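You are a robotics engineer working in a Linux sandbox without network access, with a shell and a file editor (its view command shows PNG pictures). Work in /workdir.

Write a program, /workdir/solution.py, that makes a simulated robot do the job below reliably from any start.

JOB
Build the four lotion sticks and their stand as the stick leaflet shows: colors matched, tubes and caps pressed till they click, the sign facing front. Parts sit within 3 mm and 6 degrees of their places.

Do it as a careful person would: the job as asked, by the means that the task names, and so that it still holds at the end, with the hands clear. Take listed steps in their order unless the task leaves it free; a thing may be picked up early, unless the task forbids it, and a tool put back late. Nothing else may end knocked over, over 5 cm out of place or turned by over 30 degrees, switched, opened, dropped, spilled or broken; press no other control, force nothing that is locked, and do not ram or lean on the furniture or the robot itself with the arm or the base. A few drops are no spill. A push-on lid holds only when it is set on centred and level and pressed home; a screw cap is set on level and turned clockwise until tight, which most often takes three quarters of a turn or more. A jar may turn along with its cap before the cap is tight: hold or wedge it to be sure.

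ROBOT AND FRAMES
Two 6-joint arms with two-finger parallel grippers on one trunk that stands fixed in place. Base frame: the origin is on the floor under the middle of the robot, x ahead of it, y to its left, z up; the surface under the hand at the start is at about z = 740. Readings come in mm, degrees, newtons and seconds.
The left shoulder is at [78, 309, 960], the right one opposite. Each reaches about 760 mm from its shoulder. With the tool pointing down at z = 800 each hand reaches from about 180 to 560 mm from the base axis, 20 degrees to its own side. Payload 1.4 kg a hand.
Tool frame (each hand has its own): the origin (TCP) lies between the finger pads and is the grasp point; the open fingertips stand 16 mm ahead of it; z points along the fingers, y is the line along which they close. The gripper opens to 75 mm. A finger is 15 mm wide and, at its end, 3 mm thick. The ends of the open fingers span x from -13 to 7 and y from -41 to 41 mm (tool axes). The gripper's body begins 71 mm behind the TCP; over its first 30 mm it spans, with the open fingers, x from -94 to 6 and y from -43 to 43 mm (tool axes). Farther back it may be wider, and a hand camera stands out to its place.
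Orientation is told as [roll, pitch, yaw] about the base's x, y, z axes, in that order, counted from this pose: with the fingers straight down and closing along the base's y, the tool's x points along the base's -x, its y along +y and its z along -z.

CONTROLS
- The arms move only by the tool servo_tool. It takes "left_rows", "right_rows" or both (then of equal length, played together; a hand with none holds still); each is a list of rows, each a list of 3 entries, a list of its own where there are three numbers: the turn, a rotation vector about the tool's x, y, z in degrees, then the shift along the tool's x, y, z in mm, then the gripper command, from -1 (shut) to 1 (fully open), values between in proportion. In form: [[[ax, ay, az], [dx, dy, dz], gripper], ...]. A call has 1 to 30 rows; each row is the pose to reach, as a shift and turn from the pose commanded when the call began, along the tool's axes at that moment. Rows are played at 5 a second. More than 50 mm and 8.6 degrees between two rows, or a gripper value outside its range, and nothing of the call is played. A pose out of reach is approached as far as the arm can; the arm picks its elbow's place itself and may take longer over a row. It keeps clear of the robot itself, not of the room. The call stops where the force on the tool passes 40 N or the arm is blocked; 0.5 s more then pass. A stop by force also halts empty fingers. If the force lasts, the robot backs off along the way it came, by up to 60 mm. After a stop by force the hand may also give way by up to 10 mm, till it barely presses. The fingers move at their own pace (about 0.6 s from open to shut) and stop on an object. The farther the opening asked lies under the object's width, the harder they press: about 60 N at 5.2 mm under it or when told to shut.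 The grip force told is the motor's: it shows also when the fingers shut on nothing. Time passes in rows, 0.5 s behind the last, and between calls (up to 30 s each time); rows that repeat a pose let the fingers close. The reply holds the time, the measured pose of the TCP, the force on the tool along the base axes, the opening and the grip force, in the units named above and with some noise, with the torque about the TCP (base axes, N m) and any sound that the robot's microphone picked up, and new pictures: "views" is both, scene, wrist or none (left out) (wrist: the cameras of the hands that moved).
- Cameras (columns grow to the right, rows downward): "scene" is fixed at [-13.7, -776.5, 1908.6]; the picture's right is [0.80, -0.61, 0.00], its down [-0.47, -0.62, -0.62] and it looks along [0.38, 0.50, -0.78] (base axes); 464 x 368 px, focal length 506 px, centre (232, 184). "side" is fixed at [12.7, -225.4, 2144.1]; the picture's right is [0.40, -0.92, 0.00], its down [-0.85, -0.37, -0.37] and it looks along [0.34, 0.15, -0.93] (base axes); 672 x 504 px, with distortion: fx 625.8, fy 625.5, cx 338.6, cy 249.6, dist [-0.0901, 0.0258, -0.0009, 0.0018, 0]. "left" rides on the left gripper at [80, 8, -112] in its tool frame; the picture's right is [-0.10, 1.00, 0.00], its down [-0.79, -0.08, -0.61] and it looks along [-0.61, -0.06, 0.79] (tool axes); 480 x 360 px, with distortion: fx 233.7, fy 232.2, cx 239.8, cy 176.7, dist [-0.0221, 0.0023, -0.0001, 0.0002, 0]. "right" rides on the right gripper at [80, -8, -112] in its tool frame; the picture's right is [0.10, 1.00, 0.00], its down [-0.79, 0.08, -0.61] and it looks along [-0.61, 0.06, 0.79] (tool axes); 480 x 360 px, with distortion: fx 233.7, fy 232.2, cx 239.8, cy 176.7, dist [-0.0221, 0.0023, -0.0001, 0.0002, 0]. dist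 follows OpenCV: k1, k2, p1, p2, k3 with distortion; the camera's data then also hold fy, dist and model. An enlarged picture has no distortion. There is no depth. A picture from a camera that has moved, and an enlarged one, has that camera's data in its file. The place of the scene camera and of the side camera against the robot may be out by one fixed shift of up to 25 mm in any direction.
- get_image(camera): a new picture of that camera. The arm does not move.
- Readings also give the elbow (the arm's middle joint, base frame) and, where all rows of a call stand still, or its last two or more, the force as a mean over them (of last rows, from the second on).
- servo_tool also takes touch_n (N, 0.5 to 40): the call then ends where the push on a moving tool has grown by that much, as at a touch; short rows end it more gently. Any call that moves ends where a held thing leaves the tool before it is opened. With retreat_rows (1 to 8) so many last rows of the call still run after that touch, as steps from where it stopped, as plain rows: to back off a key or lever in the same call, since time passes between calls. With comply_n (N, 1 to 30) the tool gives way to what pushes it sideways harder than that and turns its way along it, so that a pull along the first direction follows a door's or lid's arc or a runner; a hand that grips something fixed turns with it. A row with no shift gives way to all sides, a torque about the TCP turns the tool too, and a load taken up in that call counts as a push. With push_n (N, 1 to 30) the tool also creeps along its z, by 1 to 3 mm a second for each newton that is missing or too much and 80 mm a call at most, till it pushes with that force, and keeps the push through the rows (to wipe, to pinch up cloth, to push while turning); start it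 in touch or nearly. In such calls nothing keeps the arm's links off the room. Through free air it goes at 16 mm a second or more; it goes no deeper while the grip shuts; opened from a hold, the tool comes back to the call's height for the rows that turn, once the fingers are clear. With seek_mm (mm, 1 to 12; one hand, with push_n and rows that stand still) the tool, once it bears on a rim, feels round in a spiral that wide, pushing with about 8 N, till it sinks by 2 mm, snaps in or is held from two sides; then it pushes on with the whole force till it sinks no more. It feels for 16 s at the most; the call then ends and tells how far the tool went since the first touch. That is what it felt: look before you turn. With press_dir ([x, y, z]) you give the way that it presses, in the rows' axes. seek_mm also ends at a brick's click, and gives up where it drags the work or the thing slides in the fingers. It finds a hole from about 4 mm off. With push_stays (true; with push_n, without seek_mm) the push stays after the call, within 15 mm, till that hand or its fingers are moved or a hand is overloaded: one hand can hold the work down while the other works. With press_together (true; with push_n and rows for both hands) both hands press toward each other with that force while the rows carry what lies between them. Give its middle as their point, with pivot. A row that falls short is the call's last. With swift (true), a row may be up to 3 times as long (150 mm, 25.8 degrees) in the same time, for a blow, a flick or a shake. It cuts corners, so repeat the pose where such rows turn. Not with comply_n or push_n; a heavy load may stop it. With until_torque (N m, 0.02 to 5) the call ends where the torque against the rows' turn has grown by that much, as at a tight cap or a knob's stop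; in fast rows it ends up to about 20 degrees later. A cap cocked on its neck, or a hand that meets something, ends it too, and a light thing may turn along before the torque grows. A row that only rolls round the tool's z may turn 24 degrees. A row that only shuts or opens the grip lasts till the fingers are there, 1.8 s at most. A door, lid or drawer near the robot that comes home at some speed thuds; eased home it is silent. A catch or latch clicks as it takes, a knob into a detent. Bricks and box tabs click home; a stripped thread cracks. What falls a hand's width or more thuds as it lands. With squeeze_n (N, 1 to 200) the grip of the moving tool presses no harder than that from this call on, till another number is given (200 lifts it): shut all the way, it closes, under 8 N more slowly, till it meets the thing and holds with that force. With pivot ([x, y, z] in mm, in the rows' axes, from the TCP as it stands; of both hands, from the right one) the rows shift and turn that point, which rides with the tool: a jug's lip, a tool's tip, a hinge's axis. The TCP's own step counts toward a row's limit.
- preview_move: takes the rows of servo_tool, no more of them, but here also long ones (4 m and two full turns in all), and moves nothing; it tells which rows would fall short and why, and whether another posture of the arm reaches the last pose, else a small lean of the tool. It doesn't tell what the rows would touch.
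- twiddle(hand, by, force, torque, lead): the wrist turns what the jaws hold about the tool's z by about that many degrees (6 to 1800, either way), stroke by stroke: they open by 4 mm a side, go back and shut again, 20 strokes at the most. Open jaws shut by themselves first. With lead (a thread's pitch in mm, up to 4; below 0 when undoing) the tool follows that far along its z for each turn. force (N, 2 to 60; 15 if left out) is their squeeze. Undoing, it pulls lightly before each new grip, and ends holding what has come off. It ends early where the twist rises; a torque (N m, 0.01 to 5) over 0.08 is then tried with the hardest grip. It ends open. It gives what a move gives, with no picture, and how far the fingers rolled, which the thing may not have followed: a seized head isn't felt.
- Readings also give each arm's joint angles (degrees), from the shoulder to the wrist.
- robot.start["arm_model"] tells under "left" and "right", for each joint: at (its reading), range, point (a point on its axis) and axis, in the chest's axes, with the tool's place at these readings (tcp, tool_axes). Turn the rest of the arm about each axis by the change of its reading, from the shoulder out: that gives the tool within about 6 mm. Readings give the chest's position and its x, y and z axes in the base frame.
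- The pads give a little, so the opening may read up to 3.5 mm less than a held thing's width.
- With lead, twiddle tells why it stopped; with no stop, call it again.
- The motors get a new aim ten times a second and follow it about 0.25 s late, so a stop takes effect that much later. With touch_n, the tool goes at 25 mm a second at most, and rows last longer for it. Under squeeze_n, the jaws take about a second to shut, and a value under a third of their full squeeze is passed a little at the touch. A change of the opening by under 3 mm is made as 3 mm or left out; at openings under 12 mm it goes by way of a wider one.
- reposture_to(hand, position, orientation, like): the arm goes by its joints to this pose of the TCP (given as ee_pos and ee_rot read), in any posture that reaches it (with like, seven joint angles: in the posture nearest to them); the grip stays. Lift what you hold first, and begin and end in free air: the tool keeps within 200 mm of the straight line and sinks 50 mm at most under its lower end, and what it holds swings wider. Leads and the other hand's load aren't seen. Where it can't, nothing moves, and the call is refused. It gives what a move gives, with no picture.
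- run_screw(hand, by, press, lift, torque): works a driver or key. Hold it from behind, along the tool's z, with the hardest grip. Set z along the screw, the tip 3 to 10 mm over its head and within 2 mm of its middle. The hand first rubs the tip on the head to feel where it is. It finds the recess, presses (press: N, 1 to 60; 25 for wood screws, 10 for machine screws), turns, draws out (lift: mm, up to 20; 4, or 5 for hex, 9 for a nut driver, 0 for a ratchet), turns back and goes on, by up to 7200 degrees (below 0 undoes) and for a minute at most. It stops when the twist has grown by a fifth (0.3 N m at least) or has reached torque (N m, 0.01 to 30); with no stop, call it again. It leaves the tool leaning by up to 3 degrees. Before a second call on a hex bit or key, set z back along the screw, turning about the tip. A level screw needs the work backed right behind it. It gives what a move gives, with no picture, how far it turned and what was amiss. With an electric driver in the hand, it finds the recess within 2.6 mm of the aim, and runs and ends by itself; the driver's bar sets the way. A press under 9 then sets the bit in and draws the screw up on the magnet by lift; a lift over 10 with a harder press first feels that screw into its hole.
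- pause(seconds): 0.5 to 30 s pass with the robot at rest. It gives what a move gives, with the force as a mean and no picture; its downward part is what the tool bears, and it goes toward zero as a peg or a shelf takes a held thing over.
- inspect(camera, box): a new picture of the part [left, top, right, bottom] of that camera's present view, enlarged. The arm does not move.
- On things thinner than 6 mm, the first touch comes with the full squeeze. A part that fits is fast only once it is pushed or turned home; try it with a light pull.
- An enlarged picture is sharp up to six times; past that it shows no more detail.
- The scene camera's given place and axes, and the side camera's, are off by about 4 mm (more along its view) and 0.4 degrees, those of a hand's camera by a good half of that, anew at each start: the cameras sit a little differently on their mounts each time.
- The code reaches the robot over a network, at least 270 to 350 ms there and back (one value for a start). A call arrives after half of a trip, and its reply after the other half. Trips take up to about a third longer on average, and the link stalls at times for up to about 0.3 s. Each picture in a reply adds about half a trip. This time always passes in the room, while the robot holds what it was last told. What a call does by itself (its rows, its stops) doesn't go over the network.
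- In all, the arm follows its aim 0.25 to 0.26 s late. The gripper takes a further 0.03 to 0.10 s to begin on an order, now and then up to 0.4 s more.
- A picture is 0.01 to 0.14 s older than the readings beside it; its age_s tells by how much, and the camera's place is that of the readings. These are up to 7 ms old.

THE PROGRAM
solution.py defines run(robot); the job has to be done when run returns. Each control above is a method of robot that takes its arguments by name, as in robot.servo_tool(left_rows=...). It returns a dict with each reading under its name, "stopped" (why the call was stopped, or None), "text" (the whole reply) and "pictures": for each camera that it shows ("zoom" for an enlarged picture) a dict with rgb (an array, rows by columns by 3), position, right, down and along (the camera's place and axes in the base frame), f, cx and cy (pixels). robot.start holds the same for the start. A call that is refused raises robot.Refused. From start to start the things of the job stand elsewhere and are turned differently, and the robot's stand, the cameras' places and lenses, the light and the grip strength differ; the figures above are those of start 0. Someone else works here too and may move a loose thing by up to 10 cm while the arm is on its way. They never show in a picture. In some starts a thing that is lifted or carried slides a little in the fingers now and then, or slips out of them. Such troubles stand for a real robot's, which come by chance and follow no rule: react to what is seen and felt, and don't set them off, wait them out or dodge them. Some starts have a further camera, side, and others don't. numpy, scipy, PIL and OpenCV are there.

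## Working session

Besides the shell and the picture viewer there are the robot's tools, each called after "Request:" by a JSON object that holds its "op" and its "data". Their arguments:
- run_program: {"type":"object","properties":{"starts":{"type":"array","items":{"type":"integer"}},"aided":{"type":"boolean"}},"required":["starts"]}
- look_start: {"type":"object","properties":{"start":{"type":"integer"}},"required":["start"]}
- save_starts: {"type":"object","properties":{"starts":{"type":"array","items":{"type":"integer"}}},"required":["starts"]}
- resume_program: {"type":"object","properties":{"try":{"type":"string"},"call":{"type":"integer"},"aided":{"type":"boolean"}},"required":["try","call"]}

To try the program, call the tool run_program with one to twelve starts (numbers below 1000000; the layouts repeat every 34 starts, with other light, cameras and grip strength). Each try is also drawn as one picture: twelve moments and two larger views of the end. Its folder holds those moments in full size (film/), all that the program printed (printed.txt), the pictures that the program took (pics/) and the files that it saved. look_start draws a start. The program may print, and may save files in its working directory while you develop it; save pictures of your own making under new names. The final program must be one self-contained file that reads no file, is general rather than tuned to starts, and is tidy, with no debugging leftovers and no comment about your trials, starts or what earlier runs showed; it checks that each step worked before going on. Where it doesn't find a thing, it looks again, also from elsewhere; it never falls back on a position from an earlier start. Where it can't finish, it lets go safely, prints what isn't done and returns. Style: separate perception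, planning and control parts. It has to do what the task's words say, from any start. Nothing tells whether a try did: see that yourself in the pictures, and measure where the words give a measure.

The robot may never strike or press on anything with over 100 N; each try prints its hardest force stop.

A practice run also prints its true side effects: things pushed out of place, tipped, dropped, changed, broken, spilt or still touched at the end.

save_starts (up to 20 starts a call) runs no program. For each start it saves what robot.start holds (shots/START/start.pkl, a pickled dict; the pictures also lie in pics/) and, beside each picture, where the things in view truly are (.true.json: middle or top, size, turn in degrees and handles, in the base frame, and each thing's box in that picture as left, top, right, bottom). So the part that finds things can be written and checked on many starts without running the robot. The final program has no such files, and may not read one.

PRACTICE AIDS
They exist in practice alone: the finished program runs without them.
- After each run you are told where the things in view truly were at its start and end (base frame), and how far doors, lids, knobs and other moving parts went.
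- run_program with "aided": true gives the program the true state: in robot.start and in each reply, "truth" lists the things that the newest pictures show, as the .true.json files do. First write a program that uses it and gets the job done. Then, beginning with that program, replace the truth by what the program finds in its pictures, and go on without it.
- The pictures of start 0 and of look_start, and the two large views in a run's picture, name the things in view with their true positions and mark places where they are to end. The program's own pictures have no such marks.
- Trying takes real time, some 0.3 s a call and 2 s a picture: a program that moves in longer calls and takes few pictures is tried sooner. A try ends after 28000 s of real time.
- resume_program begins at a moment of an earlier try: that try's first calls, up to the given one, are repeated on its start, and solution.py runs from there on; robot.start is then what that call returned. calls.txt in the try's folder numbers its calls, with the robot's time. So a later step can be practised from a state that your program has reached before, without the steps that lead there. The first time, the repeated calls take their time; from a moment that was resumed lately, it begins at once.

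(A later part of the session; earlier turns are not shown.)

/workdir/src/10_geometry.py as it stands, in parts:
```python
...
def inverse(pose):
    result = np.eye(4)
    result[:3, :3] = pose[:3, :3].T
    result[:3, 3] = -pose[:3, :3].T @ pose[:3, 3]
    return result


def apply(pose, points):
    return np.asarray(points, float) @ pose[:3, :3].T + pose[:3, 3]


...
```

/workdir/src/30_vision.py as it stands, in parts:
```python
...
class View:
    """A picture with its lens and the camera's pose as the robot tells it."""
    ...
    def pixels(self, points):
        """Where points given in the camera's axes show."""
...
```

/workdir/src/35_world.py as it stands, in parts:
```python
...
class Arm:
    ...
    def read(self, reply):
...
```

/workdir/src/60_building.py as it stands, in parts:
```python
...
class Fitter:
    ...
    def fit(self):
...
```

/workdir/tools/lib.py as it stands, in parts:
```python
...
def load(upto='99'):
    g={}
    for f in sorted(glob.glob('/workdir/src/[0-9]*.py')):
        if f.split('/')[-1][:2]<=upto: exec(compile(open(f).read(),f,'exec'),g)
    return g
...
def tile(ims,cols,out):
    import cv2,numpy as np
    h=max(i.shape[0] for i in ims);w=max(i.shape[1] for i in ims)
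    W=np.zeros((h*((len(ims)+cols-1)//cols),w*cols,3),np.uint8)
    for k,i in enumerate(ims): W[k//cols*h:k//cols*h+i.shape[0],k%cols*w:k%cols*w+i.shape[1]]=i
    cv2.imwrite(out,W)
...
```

View /tmp/m.png

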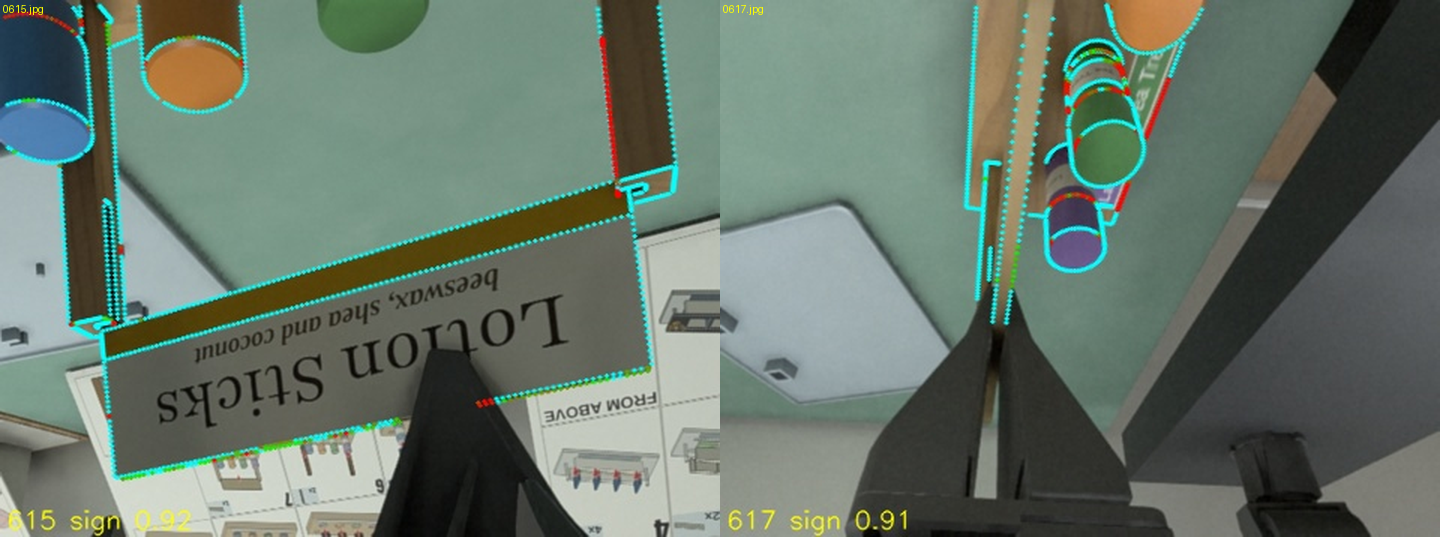

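```bash
cd /workdir && cat > /tmp/s6.py <<'E'
import sys;sys.path.insert(0,"/workdir/tools")
from cal import *
np.set_printoptions(precision=1,suppress=True,linewidth=200)
import re
L=open('/workdir/runs/024_start5/dev.txt').read();ims=[]
for call in (708,711,766,769,826):
    n=int(re.findall(rf'\[{call} .*fit(\d+) Sig',L)[-1]);p=pickle.load(open(f'/workdir/runs/024_start5/fit/{n:04d}.pkl','rb'))
    P=dict(zip(p['names'],p['poses']));v=View(p['pic'],p['gain']);S=inverse(P['stand'])
    print(call,'ends',apply(S@P['sign'],[(-99,0,0),(99,0,0)]).ravel(),*[apply(S@P[k],(0,0,150)) for k in P if 'post' in k])
    c=v.pixels(apply(P['second post'],(3,0,148)))
    ims.append(cv2.resize(cv2.getRectSubPix(np.clip(p['pic']['rgb'][...,::-1]*1.6,0,255).astype(np.uint8),(56,70),(float(c[0]),float(c[1]))),None,fx=5,fy=5,interpolation=cv2.INTER_CUBIC))
tile(ims,5,'/tmp/m.png')
E
python3 /tmp/s6.py
```

```text
708 ends [-98.5  35.1 162.9  99.5  36.2 162.8] [-100.2   34.1  160.6] [100.8  36.6 159.5]
711 ends [-98.9  35.8 157.3  99.1  36.4 157.4] [-100.1   33.4  160.8] [101.   37.9 159.3]
766 ends [-97.9  33.3 163.6 100.1  37.6 163.3] [-100.6   34.   160.1] [102.8  38.5 158.3]
769 ends [-95.6  33.1 156.3 102.3  37.4 161.7] [105.3  37.6 158.7] [-100.7   32.8  160.1]Traceback (most recent call last):
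  File "/tmp/s6.py", line 8, in <module>
    P=dict(zip(p['names'],p['poses']));v=View(p['pic'],p['gain']);S=inverse(P['stand'])
                                                                            ~^^^^^^^^^
KeyError: 'stand'
```

View /tmp/m.png

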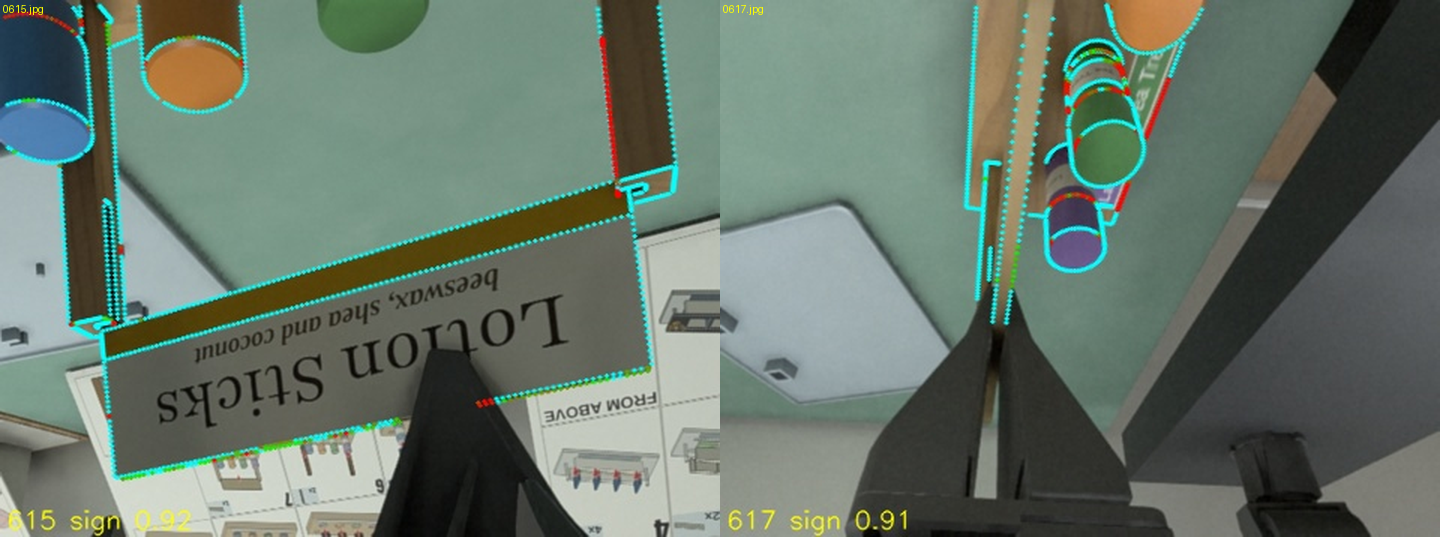

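```bash
cd /workdir && wc -l src/*.py dev/*.py && cat src/10_geometry.py src/15_kinematics.py src/20_shapes.py
```

```text
   101 src/10_geometry.py
    76 src/15_kinematics.py
   261 src/20_shapes.py
   178 src/30_vision.py
    76 src/32_search.py
   290 src/35_world.py
   150 src/40_planning.py
   224 src/42_handling.py
   130 src/50_control.py
   169 src/55_looking.py
   284 src/60_building.py
    57 dev/base0.py
    24 dev/e1.py
     8 dev/e10.py
     9 dev/e11.py
    31 dev/e2.py
    31 dev/e3.py
    12 dev/e4.py
     4 dev/e5.py
    33 dev/e6.py
    13 dev/e7.py
    16 dev/e8.py
     9 dev/e9.py
    70 dev/hooks.py
    37 dev/job.py
   102 dev/x.py
  2395 total
import functools
import itertools
from collections import namedtuple

import cv2
import numpy as np
from scipy.linalg import block_diag
from scipy.sparse import coo_matrix
from scipy.sparse.csgraph import dijkstra
from scipy.spatial import ConvexHull, cKDTree
from scipy.spatial.distance import cdist
from scipy.spatial.transform import Rotation

# ======================================================================================
# Geometry: poses are 4 x 4 matrices, lengths are in mm, angles in degrees
# ======================================================================================

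X, Y, Z = np.eye(3)


def shift(*offset):
    pose = np.eye(4)
    pose[:3, 3] = offset[0] if len(offset) == 1 else offset
    return pose


def turn(vector):
    """The rotation by a rotation vector."""
    pose = np.eye(4)
    pose[:3, :3] = cv2.Rodrigues(np.radians(np.asarray(vector, float)))[0]
    return pose


def turn_of(pose):
    skew = np.array([pose[2, 1] - pose[1, 2], pose[0, 2] - pose[2, 0], pose[1, 0] - pose[0, 1]])
    angle = np.arctan2(length(skew), np.trace(pose[:3, :3]) - 1)
    if angle > 3:
        return Rotation.from_matrix(pose[:3, :3]).as_rotvec(degrees=True)
    return skew * np.degrees(angle) / (length(skew) + 1e-15)


def inverse(pose):
    result = np.eye(4)
    result[:3, :3] = pose[:3, :3].T
    result[:3, 3] = -pose[:3, :3].T @ pose[:3, 3]
    return result


def apply(pose, points):
    return np.asarray(points, float) @ pose[:3, :3].T + pose[:3, 3]


def nudge(pose, step, pivot=None):
    """The pose shifted by step[:3] and turned by step[3:] about its origin (outer axes)."""
    pivot = pose[:3, 3] if pivot is None else pivot
    return shift(pivot + step[:3]) @ turn(step[3:]) @ shift(-pivot) @ pose


def difference(goal, pose):
    """The step that nudges pose to goal."""
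    return np.r_[goal[:3, 3] - pose[:3, 3], turn_of(goal @ inverse(pose))]


def cross(a, b):
    return a[..., [1, 2, 0]] * b[..., [2, 0, 1]] - a[..., [2, 0, 1]] * b[..., [1, 2, 0]]


def lever(offset):
    """How a body's step (shift, turn) shows at a point `offset` away from the centre of the turn."""
    slopes = np.eye(6)
    slopes[:3, 3:] = np.radians(cross(np.eye(3), offset)).T
    return slopes


def unit(vectors):
    return vectors / (np.linalg.norm(vectors, axis=-1, keepdims=True) + 1e-12)


def length(vector):
    return float(np.linalg.norm(vector))


def wrap(angle):
    return (angle + 180.0) % 360.0 - 180.0


def bearing(vector):
    return float(np.degrees(np.arctan2(vector[1], vector[0])))


def lean(pose):
    """The angle between a pose's z axis and the vertical."""
    return float(np.degrees(np.arccos(np.clip(pose[2, 2], -1, 1))))


def standing(x, y, z, yaw=0.0):
    return shift(x, y, z) @ turn(Z * yaw)


def yaw_of(pose):
    return bearing(pose[:3, 0])


# ======================================================================================
# Kinematics
# ======================================================================================

DOWN = np.diag([-1.0, 1.0, -1.0, 1.0])
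JOINTS = [0, 1, 3, 4, 5, 6]
WRIST = np.array([0.0, 0.0, -166.0])


def tool_pose(position, heading, tilt=0.0, roll=0.0):
    """Fingers down, then tilted forward towards the heading, then rolled about themselves."""
    return shift(position) @ turn(Z * heading) @ turn(-Y * tilt) @ turn(Z * roll) @ DOWN


class Chain:
    """The joints of one arm."""

    def __init__(self, model, chest):
        self.rest = np.array(model["at"], float)[JOINTS]
        self.limits = np.array(model["range"], float)[JOINTS]
        self.points = apply(chest, np.array(model["point"], float)[JOINTS])
        self.axes = unit(np.array(model["axis"], float)[JOINTS] @ chest[:3, :3].T)
        tool = shift(model["tcp"])
        tool[:3, :3] = Rotation.from_matrix(np.array(model["tool_axes"]).T).as_matrix()
        self.tool = chest @ tool
        self.foot = self.points[0]

    def forward(self, angles):
        """The tool's pose, and the axis and a point of each joint."""
        pose, axes, points = np.eye(4), np.zeros((6, 3)), np.zeros((6, 3))
        for k, (axis, point) in enumerate(zip(self.axes, self.points)):
            axes[k], points[k] = pose[:3, :3] @ axis, pose[:3, :3] @ point + pose[:3, 3]
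            joint = turn(axis * (angles[k] - self.rest[k]))
            joint[:3, 3] = point - joint[:3, :3] @ point
            pose = pose @ joint
        return pose @ self.tool, axes, points

    def jacobian(self, angles, at):
        """How a point that rides with the tool shifts and turns for a degree of each joint."""
        _, axes, points = self.forward(angles)
        return np.vstack([np.radians(cross(axes, at - points)).T, axes.T])

    def refine(self, goal, angles, offsets=0.0):
        """The readings near `angles` that reach a pose when the joints are off by `offsets`, or None."""
        angles, scale = np.array(angles, float), np.array([1, 1, 1, 3, 3, 3])
        for _ in range(18):
            pose, axes, points = self.forward(angles + offsets)
            error = difference(goal, pose) * scale
            if length(error) < 0.02:
                return angles
            slopes = np.vstack([np.radians(cross(axes, pose[:3, 3] - points)).T, 3 * axes.T])
            step = np.linalg.solve(slopes.T @ slopes + 0.01 * np.eye(6), slopes.T @ error)
            angles = np.clip(angles + step * min(1, 35 / abs(step).max()), *self.limits.T)
        return None

    def solve(self, goal, offsets=0.0):
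        """The readings that reach a pose, or None."""
        angles = np.array([self.axes[0, 2] * bearing(apply(goal, WRIST) - self.foot), 30, 85, 50, 90, 0])
        pose, axes, _ = self.forward(angles)
        rest = inverse(pose) @ goal
        roll = bearing((rest[0, 0] + rest[1, 1], rest[1, 0] - rest[0, 1]))
        angles[5] = np.clip(roll * axes[5] @ pose[:3, 2], *self.limits[5])
        return self.refine(goal, angles, offsets)

    def bones(self, angles):
        """Points along the middle of the links: those up to the elbow, the forearm, and the hand with its camera."""
        tool, _, points = self.forward(angles)
        knots = [points[0] - 100 * Z, *points, *apply(tool, [(-45, 0, -80), (80, 0, -115)])]
        bones = np.linspace(knots[:-1], knots[1:], 10, axis=1)
        return [part.reshape(-1, 3) for part in np.split(bones, [3, 5])]

    def slack(self, angles):
        """How far the joints are from their ends and the elbow from being stretched."""
        return min((angles - self.limits[:, 0]).min(), (self.limits[:, 1] - angles).min(), (angles[2] - 18) / 2)

# ======================================================================================
# Perception 1: what the things look like
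# ======================================================================================

TABLE_Z = 740.0
TRAY_Z = 745.0
COLOURS = ("purple", "green", "orange", "blue")

# Typical RGB of each material, lit from above and in shade, and how much its gloss varies its colour.
MATERIALS = {
    "purple": ((140, 106, 195), (40, 35, 57), 0.35),
    "green": ((84, 150, 84), (30, 50, 33), 0.35),
    "orange": ((225, 135, 62), (64, 41, 21), 0.35),
    "blue": ((72, 132, 205), (24, 41, 59), 0.35),
    "pale purple": ((190, 176, 218), (77, 74, 92), 0.2),
    "pale green": ((180, 218, 162), (79, 98, 69), 0.2),
    "pale orange": ((221, 192, 136), (94, 80, 54), 0.2),
    "pale blue": ((161, 199, 219), (73, 95, 106), 0.2),
    "wood": ((175, 140, 90), (53, 48, 30), 0.25),
    "ochre": ((170, 138, 55), (66, 52, 16), 0.6),
    "paper": ((205, 210, 195), (65, 69, 61), 0.2),
    "grey": ((170, 180, 178), (65, 71, 68), 0.2),
    "tray": ((157, 176, 178), (83, 92, 93), 0.2),
    "mat": ((115, 146, 130), (62, 80, 71), 0.2),
}
MATERIAL = {name: index for index, name in enumerate(MATERIALS)}
HOLE = len(MATERIALS)
ANYTHING = HOLE + 1

# Points on visible edges: `across` leads from the `inner` material to the `outer` one, and
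# `fade` is +1 where the outer side is the darker one, -1 where it is the lighter one.
Contour = namedtuple("Contour", "points along across inner outer fade")


def pick(contour, which):
    return Contour(*(field[which] for field in contour))


class Shape:
    """A rigid model: edges between faces, round walls, and convex solids that hide things."""

    SPACING = 2.0

    def __init__(self):
        self.edges = []
        self.walls = []
        self.hulls = []
        self.skin = np.zeros((0, 3))

    def solid(self, points):
        points = np.array(points, float)
        hull = ConvexHull(points)
        self.hulls.append(hull.equations[np.unique(hull.equations.round(3), axis=0, return_index=True)[1]])
        skin = np.vstack([points, self.skin] + [np.linspace(a, b, int(length(a - b) / 6) + 2)
                                                for face in hull.simplices
                                                for a, b in itertools.combinations(points[face], 2)])
        self.skin = skin[np.unique(np.round(skin / 5), axis=0, return_index=True)[1]]
        self.middle = (skin.min(0) + skin.max(0)) / 2
        self.radius = np.linalg.norm(skin - self.middle, axis=1).max()
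        return self

    def block(self, low, high):
        return self.solid(list(itertools.product(*zip(low, high))))

    def edge(self, points, along, normals, materials, across=None, convex=True, faint=False):
        first, second = (np.broadcast_to(n, points.shape) for n in normals)
        if across is None:
            across = unit(second - first) * (1 if convex else -1)
        fields = [points, along, across, first, second,
                  [MATERIAL.get(m, m) for m in materials] + [convex + 2 * faint]]
        self.edges.append(np.hstack([np.broadcast_to(f, points.shape) for f in fields]))

    def line(self, start, end, normals, materials, across=None, margin=1.0):
        start, end = np.array(start, float), np.array(end, float)
        along = unit(end - start)
        count = max(2, int(length(end - start) / self.SPACING), min(int(1.5 * length(end - start)), 24))
        points = np.linspace(start + margin * along, end - margin * along, count)
        self.edge(points, along, normals, materials, across)

    def ring(self, radius):
        angles = np.linspace(0, 2 * np.pi, max(12, int(2 * np.pi * radius / 1.5)), endpoint=False)
        outward = np.stack([np.cos(angles), np.sin(angles), 0 * angles], 1)
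        return outward, np.cross(Z, outward)

    def patch(self, middle, half_a, half_b, materials):
        """A flat rectangle of one material in another, facing along half_a x half_b."""
        middle, half_a, half_b = (np.array(v, float) for v in (middle, half_a, half_b))
        normal = unit(np.cross(half_a, half_b))
        for out, side in ((half_a, half_b), (-half_a, half_b), (half_b, half_a), (-half_b, half_a)):
            self.line(middle + out - side, middle + out + side, (normal, normal), materials, unit(out))

    def box(self, low, high, material):
        bounds = np.array([low, high], float)
        for a, b in itertools.combinations(range(3), 2):
            for i, j in itertools.product((0, 1), repeat=2):
                start, end = bounds.copy()
                start[a] = end[a] = bounds[i, a]
                start[b] = end[b] = bounds[j, b]
                normals = (np.eye(3)[a] * (2 * i - 1), np.eye(3)[b] * (2 * j - 1))
                self.line(start, end, normals, (material, material))
        return self.block(low, high)

    def lathe(self, profile, faint=()):
        """A turned part from (radius, height, material from there on), bottom to top.

        Rims at the heights `faint` show only where they are part of the outline.
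        """
        corners = np.array([point[:2] for point in profile], float)
        steps = unit(np.diff(corners, axis=0))
        normals = np.stack([steps[:, 1], -steps[:, 0]], 1)
        for k in range(1, len(profile) - 1):
            outward, along = self.ring(corners[k, 0])
            faces = [outward * n[0] + Z * n[1] for n in normals[k - 1:k + 1]]
            across = unit(outward * (steps[k - 1, 0] + steps[k, 0]) + Z * (steps[k - 1, 1] + steps[k, 1]))
            self.edge(outward * corners[k, 0] + Z * corners[k, 1], along, faces,
                      (profile[k - 1][2], profile[k][2]), across, steps[k] @ normals[k - 1] < 1e-6,
                      corners[k, 1] in faint)
        for (r0, z0, material), (r1, z1, _) in zip(profile, profile[1:]):
            if r0 == r1 and z1 > z0:
                self.walls.append((r0, z0, z1, MATERIAL[material]))
                outward = self.ring(4.0)[0]
                self.solid(np.vstack([outward * r0 + Z * z0, outward * r0 + Z * z1]))
        return self

    def contour(self, eye, up):
        """The edges seen from `eye`; `eye` and the direction `up` are in the shape's axes."""
        if len(self.edges) > 1:
            self.edges = [np.vstack(self.edges)]
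        points, along, across, first, second, kind = np.split(self.edges[0], 6, axis=1)
        sight = unit(eye - points)
        sees_first, sees_second = (sight * first).sum(1) > 0.03, (sight * second).sum(1) > 0.03
        both = sees_first & sees_second & (kind[:, 2] < 2)
        outline = (sees_first ^ sees_second) & (kind[:, 2] % 2 > 0)
        fade = np.where(both, np.maximum(first @ up, 0) - np.maximum(second @ up, 0), 0)
        alike = kind[:, 0] == kind[:, 1]
        parts = [pick(Contour(points, along, np.where(both[:, None], across, unit(first + second)),
                              np.where(sees_first, kind[:, 0], kind[:, 1]).astype(int),
                              np.where(both, kind[:, 1], ANYTHING).astype(int),
                              np.where(alike, np.sign(fade), 0)),
                      outline | (both & (~alike | (abs(fade) > 0.5))))]
        distance = length(eye[:2])
        for radius, low, high, material in self.walls:
            if distance > radius + 1:
                heights = np.linspace(low + 0.7, high - 0.7, max(2, int((high - low) / 1.5)))[:, None]
                ones = np.ones(len(heights), int)
                for side in (-1, 1):
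                    angle = np.arctan2(eye[1], eye[0]) + side * np.arccos(radius / distance)
                    outward = np.outer(ones, [np.cos(angle), np.sin(angle), 0])
                    parts.append(Contour(outward * radius + Z * heights, np.outer(ones, Z), outward,
                                         ones * material, ones * ANYTHING, ones * 0.0))
        contour = Contour(*map(np.concatenate, zip(*parts)))
        return pick(contour, ~self.hides(contour.points, eye, -0.2))

    def hides(self, points, eye, margin):
        """Which points this shape, grown by the margin, hides from the eye."""
        hidden = np.zeros(len(points), bool)
        sight = unit(eye - points)
        near = np.flatnonzero(np.linalg.norm(cross(self.middle - points, sight), axis=1)
                              < self.radius + 2 * abs(margin))
        for planes in self.hulls if len(near) else ():
            height = points[near] @ planes[:, :3].T + planes[:, 3] - margin
            rate = sight[near] @ planes[:, :3].T
            reach = -height / np.where(abs(rate) < 1e-9, 1e-9, rate)
            enter = np.where(rate <= -1e-9, reach, -np.inf).max(1)
            leave = np.where(rate > -1e-9, reach, np.inf).min(1)
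            hidden[near] |= (enter < leave) & (leave > max(0.0, 4 * margin))
        return hidden

    def gap(self, points):
        """About the distance of each point from the shape, below 0 inside it."""
        return np.min([(points @ p[:, :3].T + p[:, 3]).max(1) for p in self.hulls], axis=0)


# The stand's axes: x along the row of wells from purple to blue, y to the back, z from its foot.
STAND_TOP = 30.0
WELL_DEPTH = 7.0
SOCKET_DEPTH = 19.0
WELLS = {colour: np.array([58.0 * k - 87.0, -12.0]) for k, colour in enumerate(COLOURS)}
SOCKETS = (np.array([-100.0, 35.0]), np.array([100.0, 35.0]))


def stand_shape(top=STAND_TOP, well=15.8, socket=8.5, strip=0.3, label=27.2):
    shape = Shape().box((-130, -55, 0), (130, 55, top), "wood")
    outward, along = shape.ring(well)
    for colour, (x, y) in WELLS.items():
        shape.edge(outward * well + (x, y, top), along, (Z, Z), ("wood", ANYTHING), -outward)
        for side in (-1, 1):
            end = np.array([x + side * label, -42, top + strip])
            shape.line(end - 8.5 * Y, end + 8.5 * Y, (Z, Z), (colour, ANYTHING), side * X)
    for x, y in SOCKETS:
        shape.patch((x, y, top), X * socket, Y * socket, (HOLE, "wood"))
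    return shape


def tray_shape(a=145.0, b=137.0, h=9.0):
    shape = Shape().block((-a, -b, 0), (a, b, TRAY_Z - TABLE_Z))
    for out, side in ((X * a, Y * b), (-X * a, Y * b), (Y * b, X * a), (-Y * b, X * a)):
        shape.line(out - side + Z * h, out + side + Z * h, (Z, Z), ("tray", "mat"), unit(out), 15)
        shape.block(out - side, out + side - 7 * unit(out) + Z * h)
    return shape


def dial_shape(c, r=15.0, h=16.0, rb=11.5, hb=23.0, ch=0.9, rs=2.7, hs=51.0, top=55.0):
    return Shape().lathe([(0, 0, c), (r, 0, c), (r, h, c), (rb, h, c), (rb, hb - ch, c), (rb - ch, hb, c),
                          (rs, hb, c), (rs, hs, c), (1.0, top, c), (0, top, c)], [top])


def tube_shape(c, r=15.2, z1=9.5, z2=31.5, hn=42.0, rn=13.5, ri=12.55, h=52.0):
    return Shape().lathe([(0, 0, HOLE), (ri, 0, c), (r, 0, c), (r, z1, "paper"), (r, z2, c), (r, hn, c),
                          (rn, hn, c), (rn, h, c), (ri, h, HOLE), (0, h, HOLE)], [hn, h])


def refill_shape(c, r=11.45, z1=10.9, h=58.0):
    c = "pale " + c
    return Shape().lathe([(0, 0, "grey"), (r, 0, "grey"), (r, z1, c), (r, h - 2, c), (r - 0.8, h, c), (0, h, c)], [h - 2])


def cap_shape(c, r=16.0, ch=1.4, ri=14.0, h=30.0):
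    return Shape().lathe([(0, 0, HOLE), (ri, 0, c), (r, 0, c), (r, h - ch, c), (r - ch, h, c), (0, h, c)])


def post_shape(a=8.0, h=150.0, slot=2.5, floor=100.0, back=0.0):
    """The slot opens towards +x."""
    shape = Shape().box((-a, -a, 0), (a, a, h), "wood")
    shape.patch((a, 0, (h + floor) / 2), Y * slot, Z * (h - floor) / 2, (HOLE, "wood"))
    shape.patch(((a + back) / 2, 0, h), X * (a - back) / 2, Y * slot, (HOLE, "wood"))
    return shape


def sign_shape(a=99.0, t=2.0, h=60.0, strip=11.8):
    """The text faces -y."""
    shape = Shape().block((-a, -t, 0), (a, t, h))
    shape.line((-a, -t, strip), (a, -t, strip), (-Y, -Y), ("ochre", "paper"), Z)
    shape.line((-a, -t, h), (a, -t, h), (-Y, Z), ("paper", ANYTHING))
    shape.line((-a, t, h), (a, t, h), (Y, Z), ("wood", "wood"))
    for side, band in ((-1, "ochre"), (1, "wood")):
        shape.line((-a, side * t, 0), (a, side * t, 0), (side * Y, -Z), (band, "wood"))
        shape.line((side * a, t, 0), (side * a, t, h), (Y, side * X), ("wood", "wood"))
        for low, high, face in ((0, strip, "ochre"), (strip, h, "paper")):
            shape.line((side * a, -t, low), (side * a, -t, high), (-Y, side * X), (face, "wood"))
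    return shape


# The middle of the pads in the tool's axes.
PAD = np.array([-2.0, 0.0, 6.0])
# Sections of a finger: place along the tool's z, extent along x, thickness.
FINGER = ((16, -6, 5, 3), (0, -14, 6, 5), (-15, -28, 6, 8.5), (-30, -48, 6, 14), (-48, -88, 6, 22), (-66, -88, 6, 26))


@functools.lru_cache(None)
def hand_shape(opening):
    shape = Shape().block((-90, -48, -100), (-4, 48, -58)).block((-80, -35, -230), (-10, 35, -100))
    for side in (-1, 1):
        for sections in zip(FINGER, FINGER[1:]):
            shape.solid([(x, side * (opening / 2 + y), z) for z, back, front, thick in sections
                         for x in (back, front) for y in (0, thick)])
    return shape


CAMERA_ARM = Shape().block((-15, -20, -135), (97, 20, -98))
```

```bash
cd /workdir && cat src/60_building.py
```

```text
# ======================================================================================
# Control 3: setting a held part into its seat
# ======================================================================================

HOVER = 2.5
PROBE = 3.5
AIM = 0.9


class Fitter:
    """Feels a part into its seat: aim by eye just above the mouth, dip a little, see whether it went in."""

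    def __init__(self, scout, part, seat):
        self.scout, self.driver, self.world = scout, scout.driver, scout.world
        self.part, self.seat, self.arm, self.handling = part, seat, part.carrier, HANDLING[part.kind]
        self.bases = bases_of(self.world, part)
        self.eyes = [self.arm]

    def target(self, height=0.0):
        return shift(Z * height) @ true_seat(self.world, self.part, self.seat)

    def tool(self, height):
        return self.target(height) @ inverse(self.part.place)

    def offset(self):
        return offset(self.part, self.target())

    def foot(self, height):
        """Points of the part's foot when it is so high above its seat."""
        skin = self.part.shape.skin
        return apply(self.target(height), skin[(skin[:, 2] < 3) & (abs(skin[:, 0]) > abs(skin[:, 0]).max() - 35)])

    def look(self, touched=False):
        """Measures the part and what it goes into; returns what was seen."""
        self.part.loosen(np.multiply(CARRIED, 1.0 if touched else 0.3))
        if touched:
            self.world.stand.loosen(TOUCHED)
            for base in self.bases:
                base.loosen(ROCKED)
        things = [self.part] + (self.bases or [self.world.stand])
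        points = np.vstack([thing.skin for thing in [self.part] + self.bases] + [self.foot(self.handling.mouth)])
        return [thing for arm in self.eyes for thing in self.scout.look(arm, things, points, 12)]

    def come(self):
        """Carries the part to just above its seat."""
        driver, stand, handling = self.driver, self.world.stand, self.handling
        driver.park(self.world.other(self.arm))
        driver.travel(self.arm, self.tool(handling.clear + 18))
        self.part.loosen(CARRIED)
        if stand not in self.scout.look(self.arm, [stand]) + self.look() and not self.scout.confirm(stand):
            stand.lose()
            raise Failed("the stand isn't where it was")
        if handling.clear > handling.mouth:
            driver.line(self.arm, self.tool(handling.clear + 6), rest=1)
            self.look()
            driver.line(self.arm, self.tool(handling.mouth + 10), pace=8, rest=1)

    def add_eye(self):
        """Brings the other hand's camera to watch from the side."""
        other, mouth = self.world.other(self.arm), self.handling.mouth
        points = np.vstack([self.foot(mouth + height) for height in (-8 if self.bases else 1, 3, 12)])
        if self.scout.go_to_see(other, points, [self.part] + self.bases, points.mean(0) - self.arm.camera[:3, 3]):
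            self.eyes = [other, self.arm]
            self.scout.look(other, [self.world.stand])
            self.look()

    def aim(self):
        gain = 1.0
        for landing in range(8):
            step = difference(self.tool(self.handling.mouth + HOVER), self.arm.pose)
            self.driver.land(self.arm, nudge(self.arm.pose, gain * step))
            self.look()
            beside = self.offset()[0]
            if beside < AIM * (1 + 0.1 * landing):
                break
            gain = 1.0 if beside > 2 or landing == 0 else 0.6

    def dip(self):
        """Lowers the part a little into the mouth; False if it stays on the rim or slips off beside it."""
        depth = self.handling.mouth - PROBE
        for _ in range(2):
            self.driver.line(self.arm, shift(Z * min(depth - self.offset()[1], -1)) @ self.arm.pose, pace=1.4)
            self.look(touched=True)
            beside, above = self.offset()
            if not depth + 1 < above < self.handling.mouth - 1:
                break
        return above < depth + 1.5 and beside < 2

    def enter(self):
        for attempt in range(8):
            if attempt == (0 if self.part.kind in ("cap", "post", "sign") else 2):
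                self.add_eye()
            self.aim()
            if self.dip():
                return
            self.driver.line(self.arm, shift(Z * (self.handling.mouth + 8 - self.offset()[1])) @ self.arm.pose, pace=3)
            self.look(touched=True)
        raise Failed(f"the {self.part.name} doesn't go in")

    def lower(self):
        """Guides the part down inside its seat, as far as it goes freely."""
        above, lowest = self.offset()[1], self.handling.short + 2
        while above > lowest + 5:
            self.driver.line(self.arm, self.tool(max(above - 14, lowest)), pace=3)
            self.look(touched=True)
            before, above = above, self.offset()[1]
            if before - above < 2:
                break

    def press(self):
        """Pushes the part home, harder and harder till it clicks or is seen to be down."""
        driver, handling = self.driver, self.handling
        driver.sounds.clear()
        for force in (4, 10, 15, 20, 25, 30, 30) if handling.snaps else (4, 6, 9):
            if force > 4 or not handling.short:
                aside = 0.7 * (self.target()[:2, 3] - self.part.pose[:2, 3])
                driver.push(self.arm, force, 7, aside, **({} if handling.snaps else {"comply_n": 2}))
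            if not handling.snaps:
                self.look(touched=True)
            if driver.heard_click() if handling.snaps else self.offset()[1] < 3 + 1.5 * handling.short:
                return
        raise Failed(f"the {self.part.name} doesn't go home")

    def fit(self):
        self.come()
        self.enter()
        self.lower()
        self.press()
        self.driver.relax(self.arm)
        self.driver.park(self.world.other(self.arm))


# ======================================================================================
# Control 4: the job
# ======================================================================================

TRIES = 7
LIFT = 30.0


class Builder:
    def __init__(self, driver):
        self.driver, self.world, self.scout = driver, driver.world, Scout(driver)

    def approach(self, arm, thing, hold, opening):
        """Brings the open fingers to a pose in a thing's axes."""
        driver = self.driver
        driver.park(self.world.other(arm))
        driver.travel(arm, thing.pose @ hold @ shift(0, 0, -BACK_OFF), opening)
        for back in (BACK_OFF, 22):
            if back < BACK_OFF:
                driver.line(arm, thing.pose @ hold @ shift(0, 0, -back), rest=1)
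            if thing not in self.scout.look(arm, [thing]):
                thing.lose()
                raise Failed(f"the {thing.name} isn't where it was")
        driver.line(arm, thing.pose @ hold @ shift(0, 0, -6))
        driver.line(arm, thing.pose @ hold)
        driver.settle(arm, thing.pose @ hold, 0.8)

    def drag_stand(self):
        """Slides the stand towards the work place, as far as one grip takes it."""
        driver, stand = self.driver, self.world.stand
        self.scout.locate(stand)
        arm, pinch, path = plan_drag(self.world)
        self.approach(arm, stand, pinch, PINCH_OPENING)
        driver.push(arm, 2, 3)
        driver.grip(arm, 0, squeeze_n=200)
        pinch = inverse(stand.pose) @ arm.pose
        for k in range(0, len(path), 4):
            if arm.opening < 10:
                break
            driver.line(arm, *(pose @ pinch for pose in path[k:k + 4]), pace=10, **downward(arm, 2))
            pose = arm.pose @ inverse(pinch)
            stand.put(standing(*pose[:2, 3], path[0][2, 3], yaw_of(pose)), SLID_ALONG)
        driver.relax(arm)
        driver.grip(arm, PINCH_OPENING - 8)
        driver.line(arm, shift(Z * 60) @ arm.pose, rest=1)
        if not self.scout.confirm(stand, arm):
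            stand.lose()
            raise Failed("the stand didn't follow the hand")

    def take(self, part, plan):
        driver, arm, handling = self.driver, plan.arm, HANDLING[part.kind]
        self.approach(arm, part, plan.pick @ plan.hold, handling.width + 22)
        grasp = inverse(arm.pose) @ part.pose @ plan.pick
        driver.grip(arm, 0, squeeze_n=12)
        if not -3.5 < arm.opening - handling.width < (20 if part.kind == "sign" else 2):
            part.loosen(NUDGED if part.carrier else SHIFTED)
            raise Failed(f"the fingers missed the {part.name}")
        part.put(arm.pose @ between_pads(grasp, plan.hold), GRIPPED, arm)
        arm.held = part
        driver.line(arm, shift(Z * LIFT) @ arm.pose, pace=10, rest=1)
        driver.grip(arm, 0, squeeze_n=handling.squeeze)
        if not (-3.5 < arm.opening - handling.width < 2 and part in self.scout.look(arm, [part])):
            driver.line(arm, shift(-Z * LIFT) @ arm.pose, pace=8)
            driver.relax(arm)
            self.release(arm, part.pose, SHIFTED)
            raise Failed(f"the fingers took the {part.name} badly")

    def release(self, arm, pose, spread, carrier=None):
        """Lets go of a part, which then settles at about this pose, and backs off."""
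        driver, part = self.driver, arm.held
        part.put(pose, spread, carrier)
        arm.held = None
        driver.grip(arm, HANDLING[part.kind].width + 10, squeeze_n=200)
        driver.line(arm, arm.pose @ shift(0, 0, -BACK_OFF), rest=1)

    def place(self, part):
        """Takes a part, sets it into its seat and checks that it sits there."""
        world, scout = self.world, self.scout
        scout.locate(world.stand)
        scout.locate(part)
        plan = plan_transfer(world, part, seats_for(world, part))
        if plan.pick is not None:
            self.take(part, plan)
        fitter = Fitter(scout, part, plan.seat)
        fitter.fit()
        self.release(plan.arm, fitter.target(), SEATED, world.stand)
        seen = scout.confirm(part, plan.arm)
        part.built = HANDLING[part.kind].snaps or (seen and sits_right(world, part))
        if not seen and not part.built:
            part.lose()
            raise Failed(f"the {part.name} isn't in its seat")

    def recover(self):
        """Gets both hands into free air."""
        for arm in self.world.arms:
            try:
                if not arm.held and self.driver.asked[arm.name] == 0:
                    self.driver.grip(arm, min(arm.opening + 15, WIDEST), squeeze_n=200)
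                lift = raised(arm, arm.angles, min(arm.pose[2, 3] + 70, 990))
                if lift:
                    self.driver.follow(arm, lift, 10, rest=1)
                if arm.held:
                    arm.held.loosen(SLID)
                    self.scout.look(arm, [arm.held])
            except Failed as trouble:
                print(trouble)

    def persist(self, done, step):
        """Repeats a step till it is done."""
        for _ in range(TRIES):
            if done():
                break
            try:
                step()
            except (Failed, self.driver.robot.Refused) as trouble:
                print(trouble)
                self.recover()
        return done()

    def build(self):
        world = self.world
        self.scout.balance_colours()
        self.scout.survey()
        self.persist(lambda: world.stand.known and at_work_place(world.stand), self.drag_stand)
        for part in itertools.chain(*world.parts.values()):
            if not self.persist(lambda: part.built, lambda: self.place(part)):
                return

    def finish(self):
        for arm in self.world.arms:
            self.driver.park(arm)


def between_pads(grasp, hold):
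    """A part's pose in the tool's axes once the closing pads have centred and squared it."""
    planned = inverse(hold)
    pad = apply(hold, PAD)
    moved = (apply(grasp, pad) - PAD) * (1, 0, 1)
    return shift(moved) @ nudge(planned, np.r_[0, 0, 0, 0, difference(grasp, planned)[4], 0], PAD)


def run(robot):
    builder = Builder(Driver(robot))
    try:
        builder.build()
    except (Failed, robot.Refused) as trouble:
        print(trouble)
    builder.finish()
    left = [part.name for parts in builder.world.parts.values() for part in parts if not part.built]
    print("Not done: " + ", ".join(left) if left else "All parts are in place.")
```

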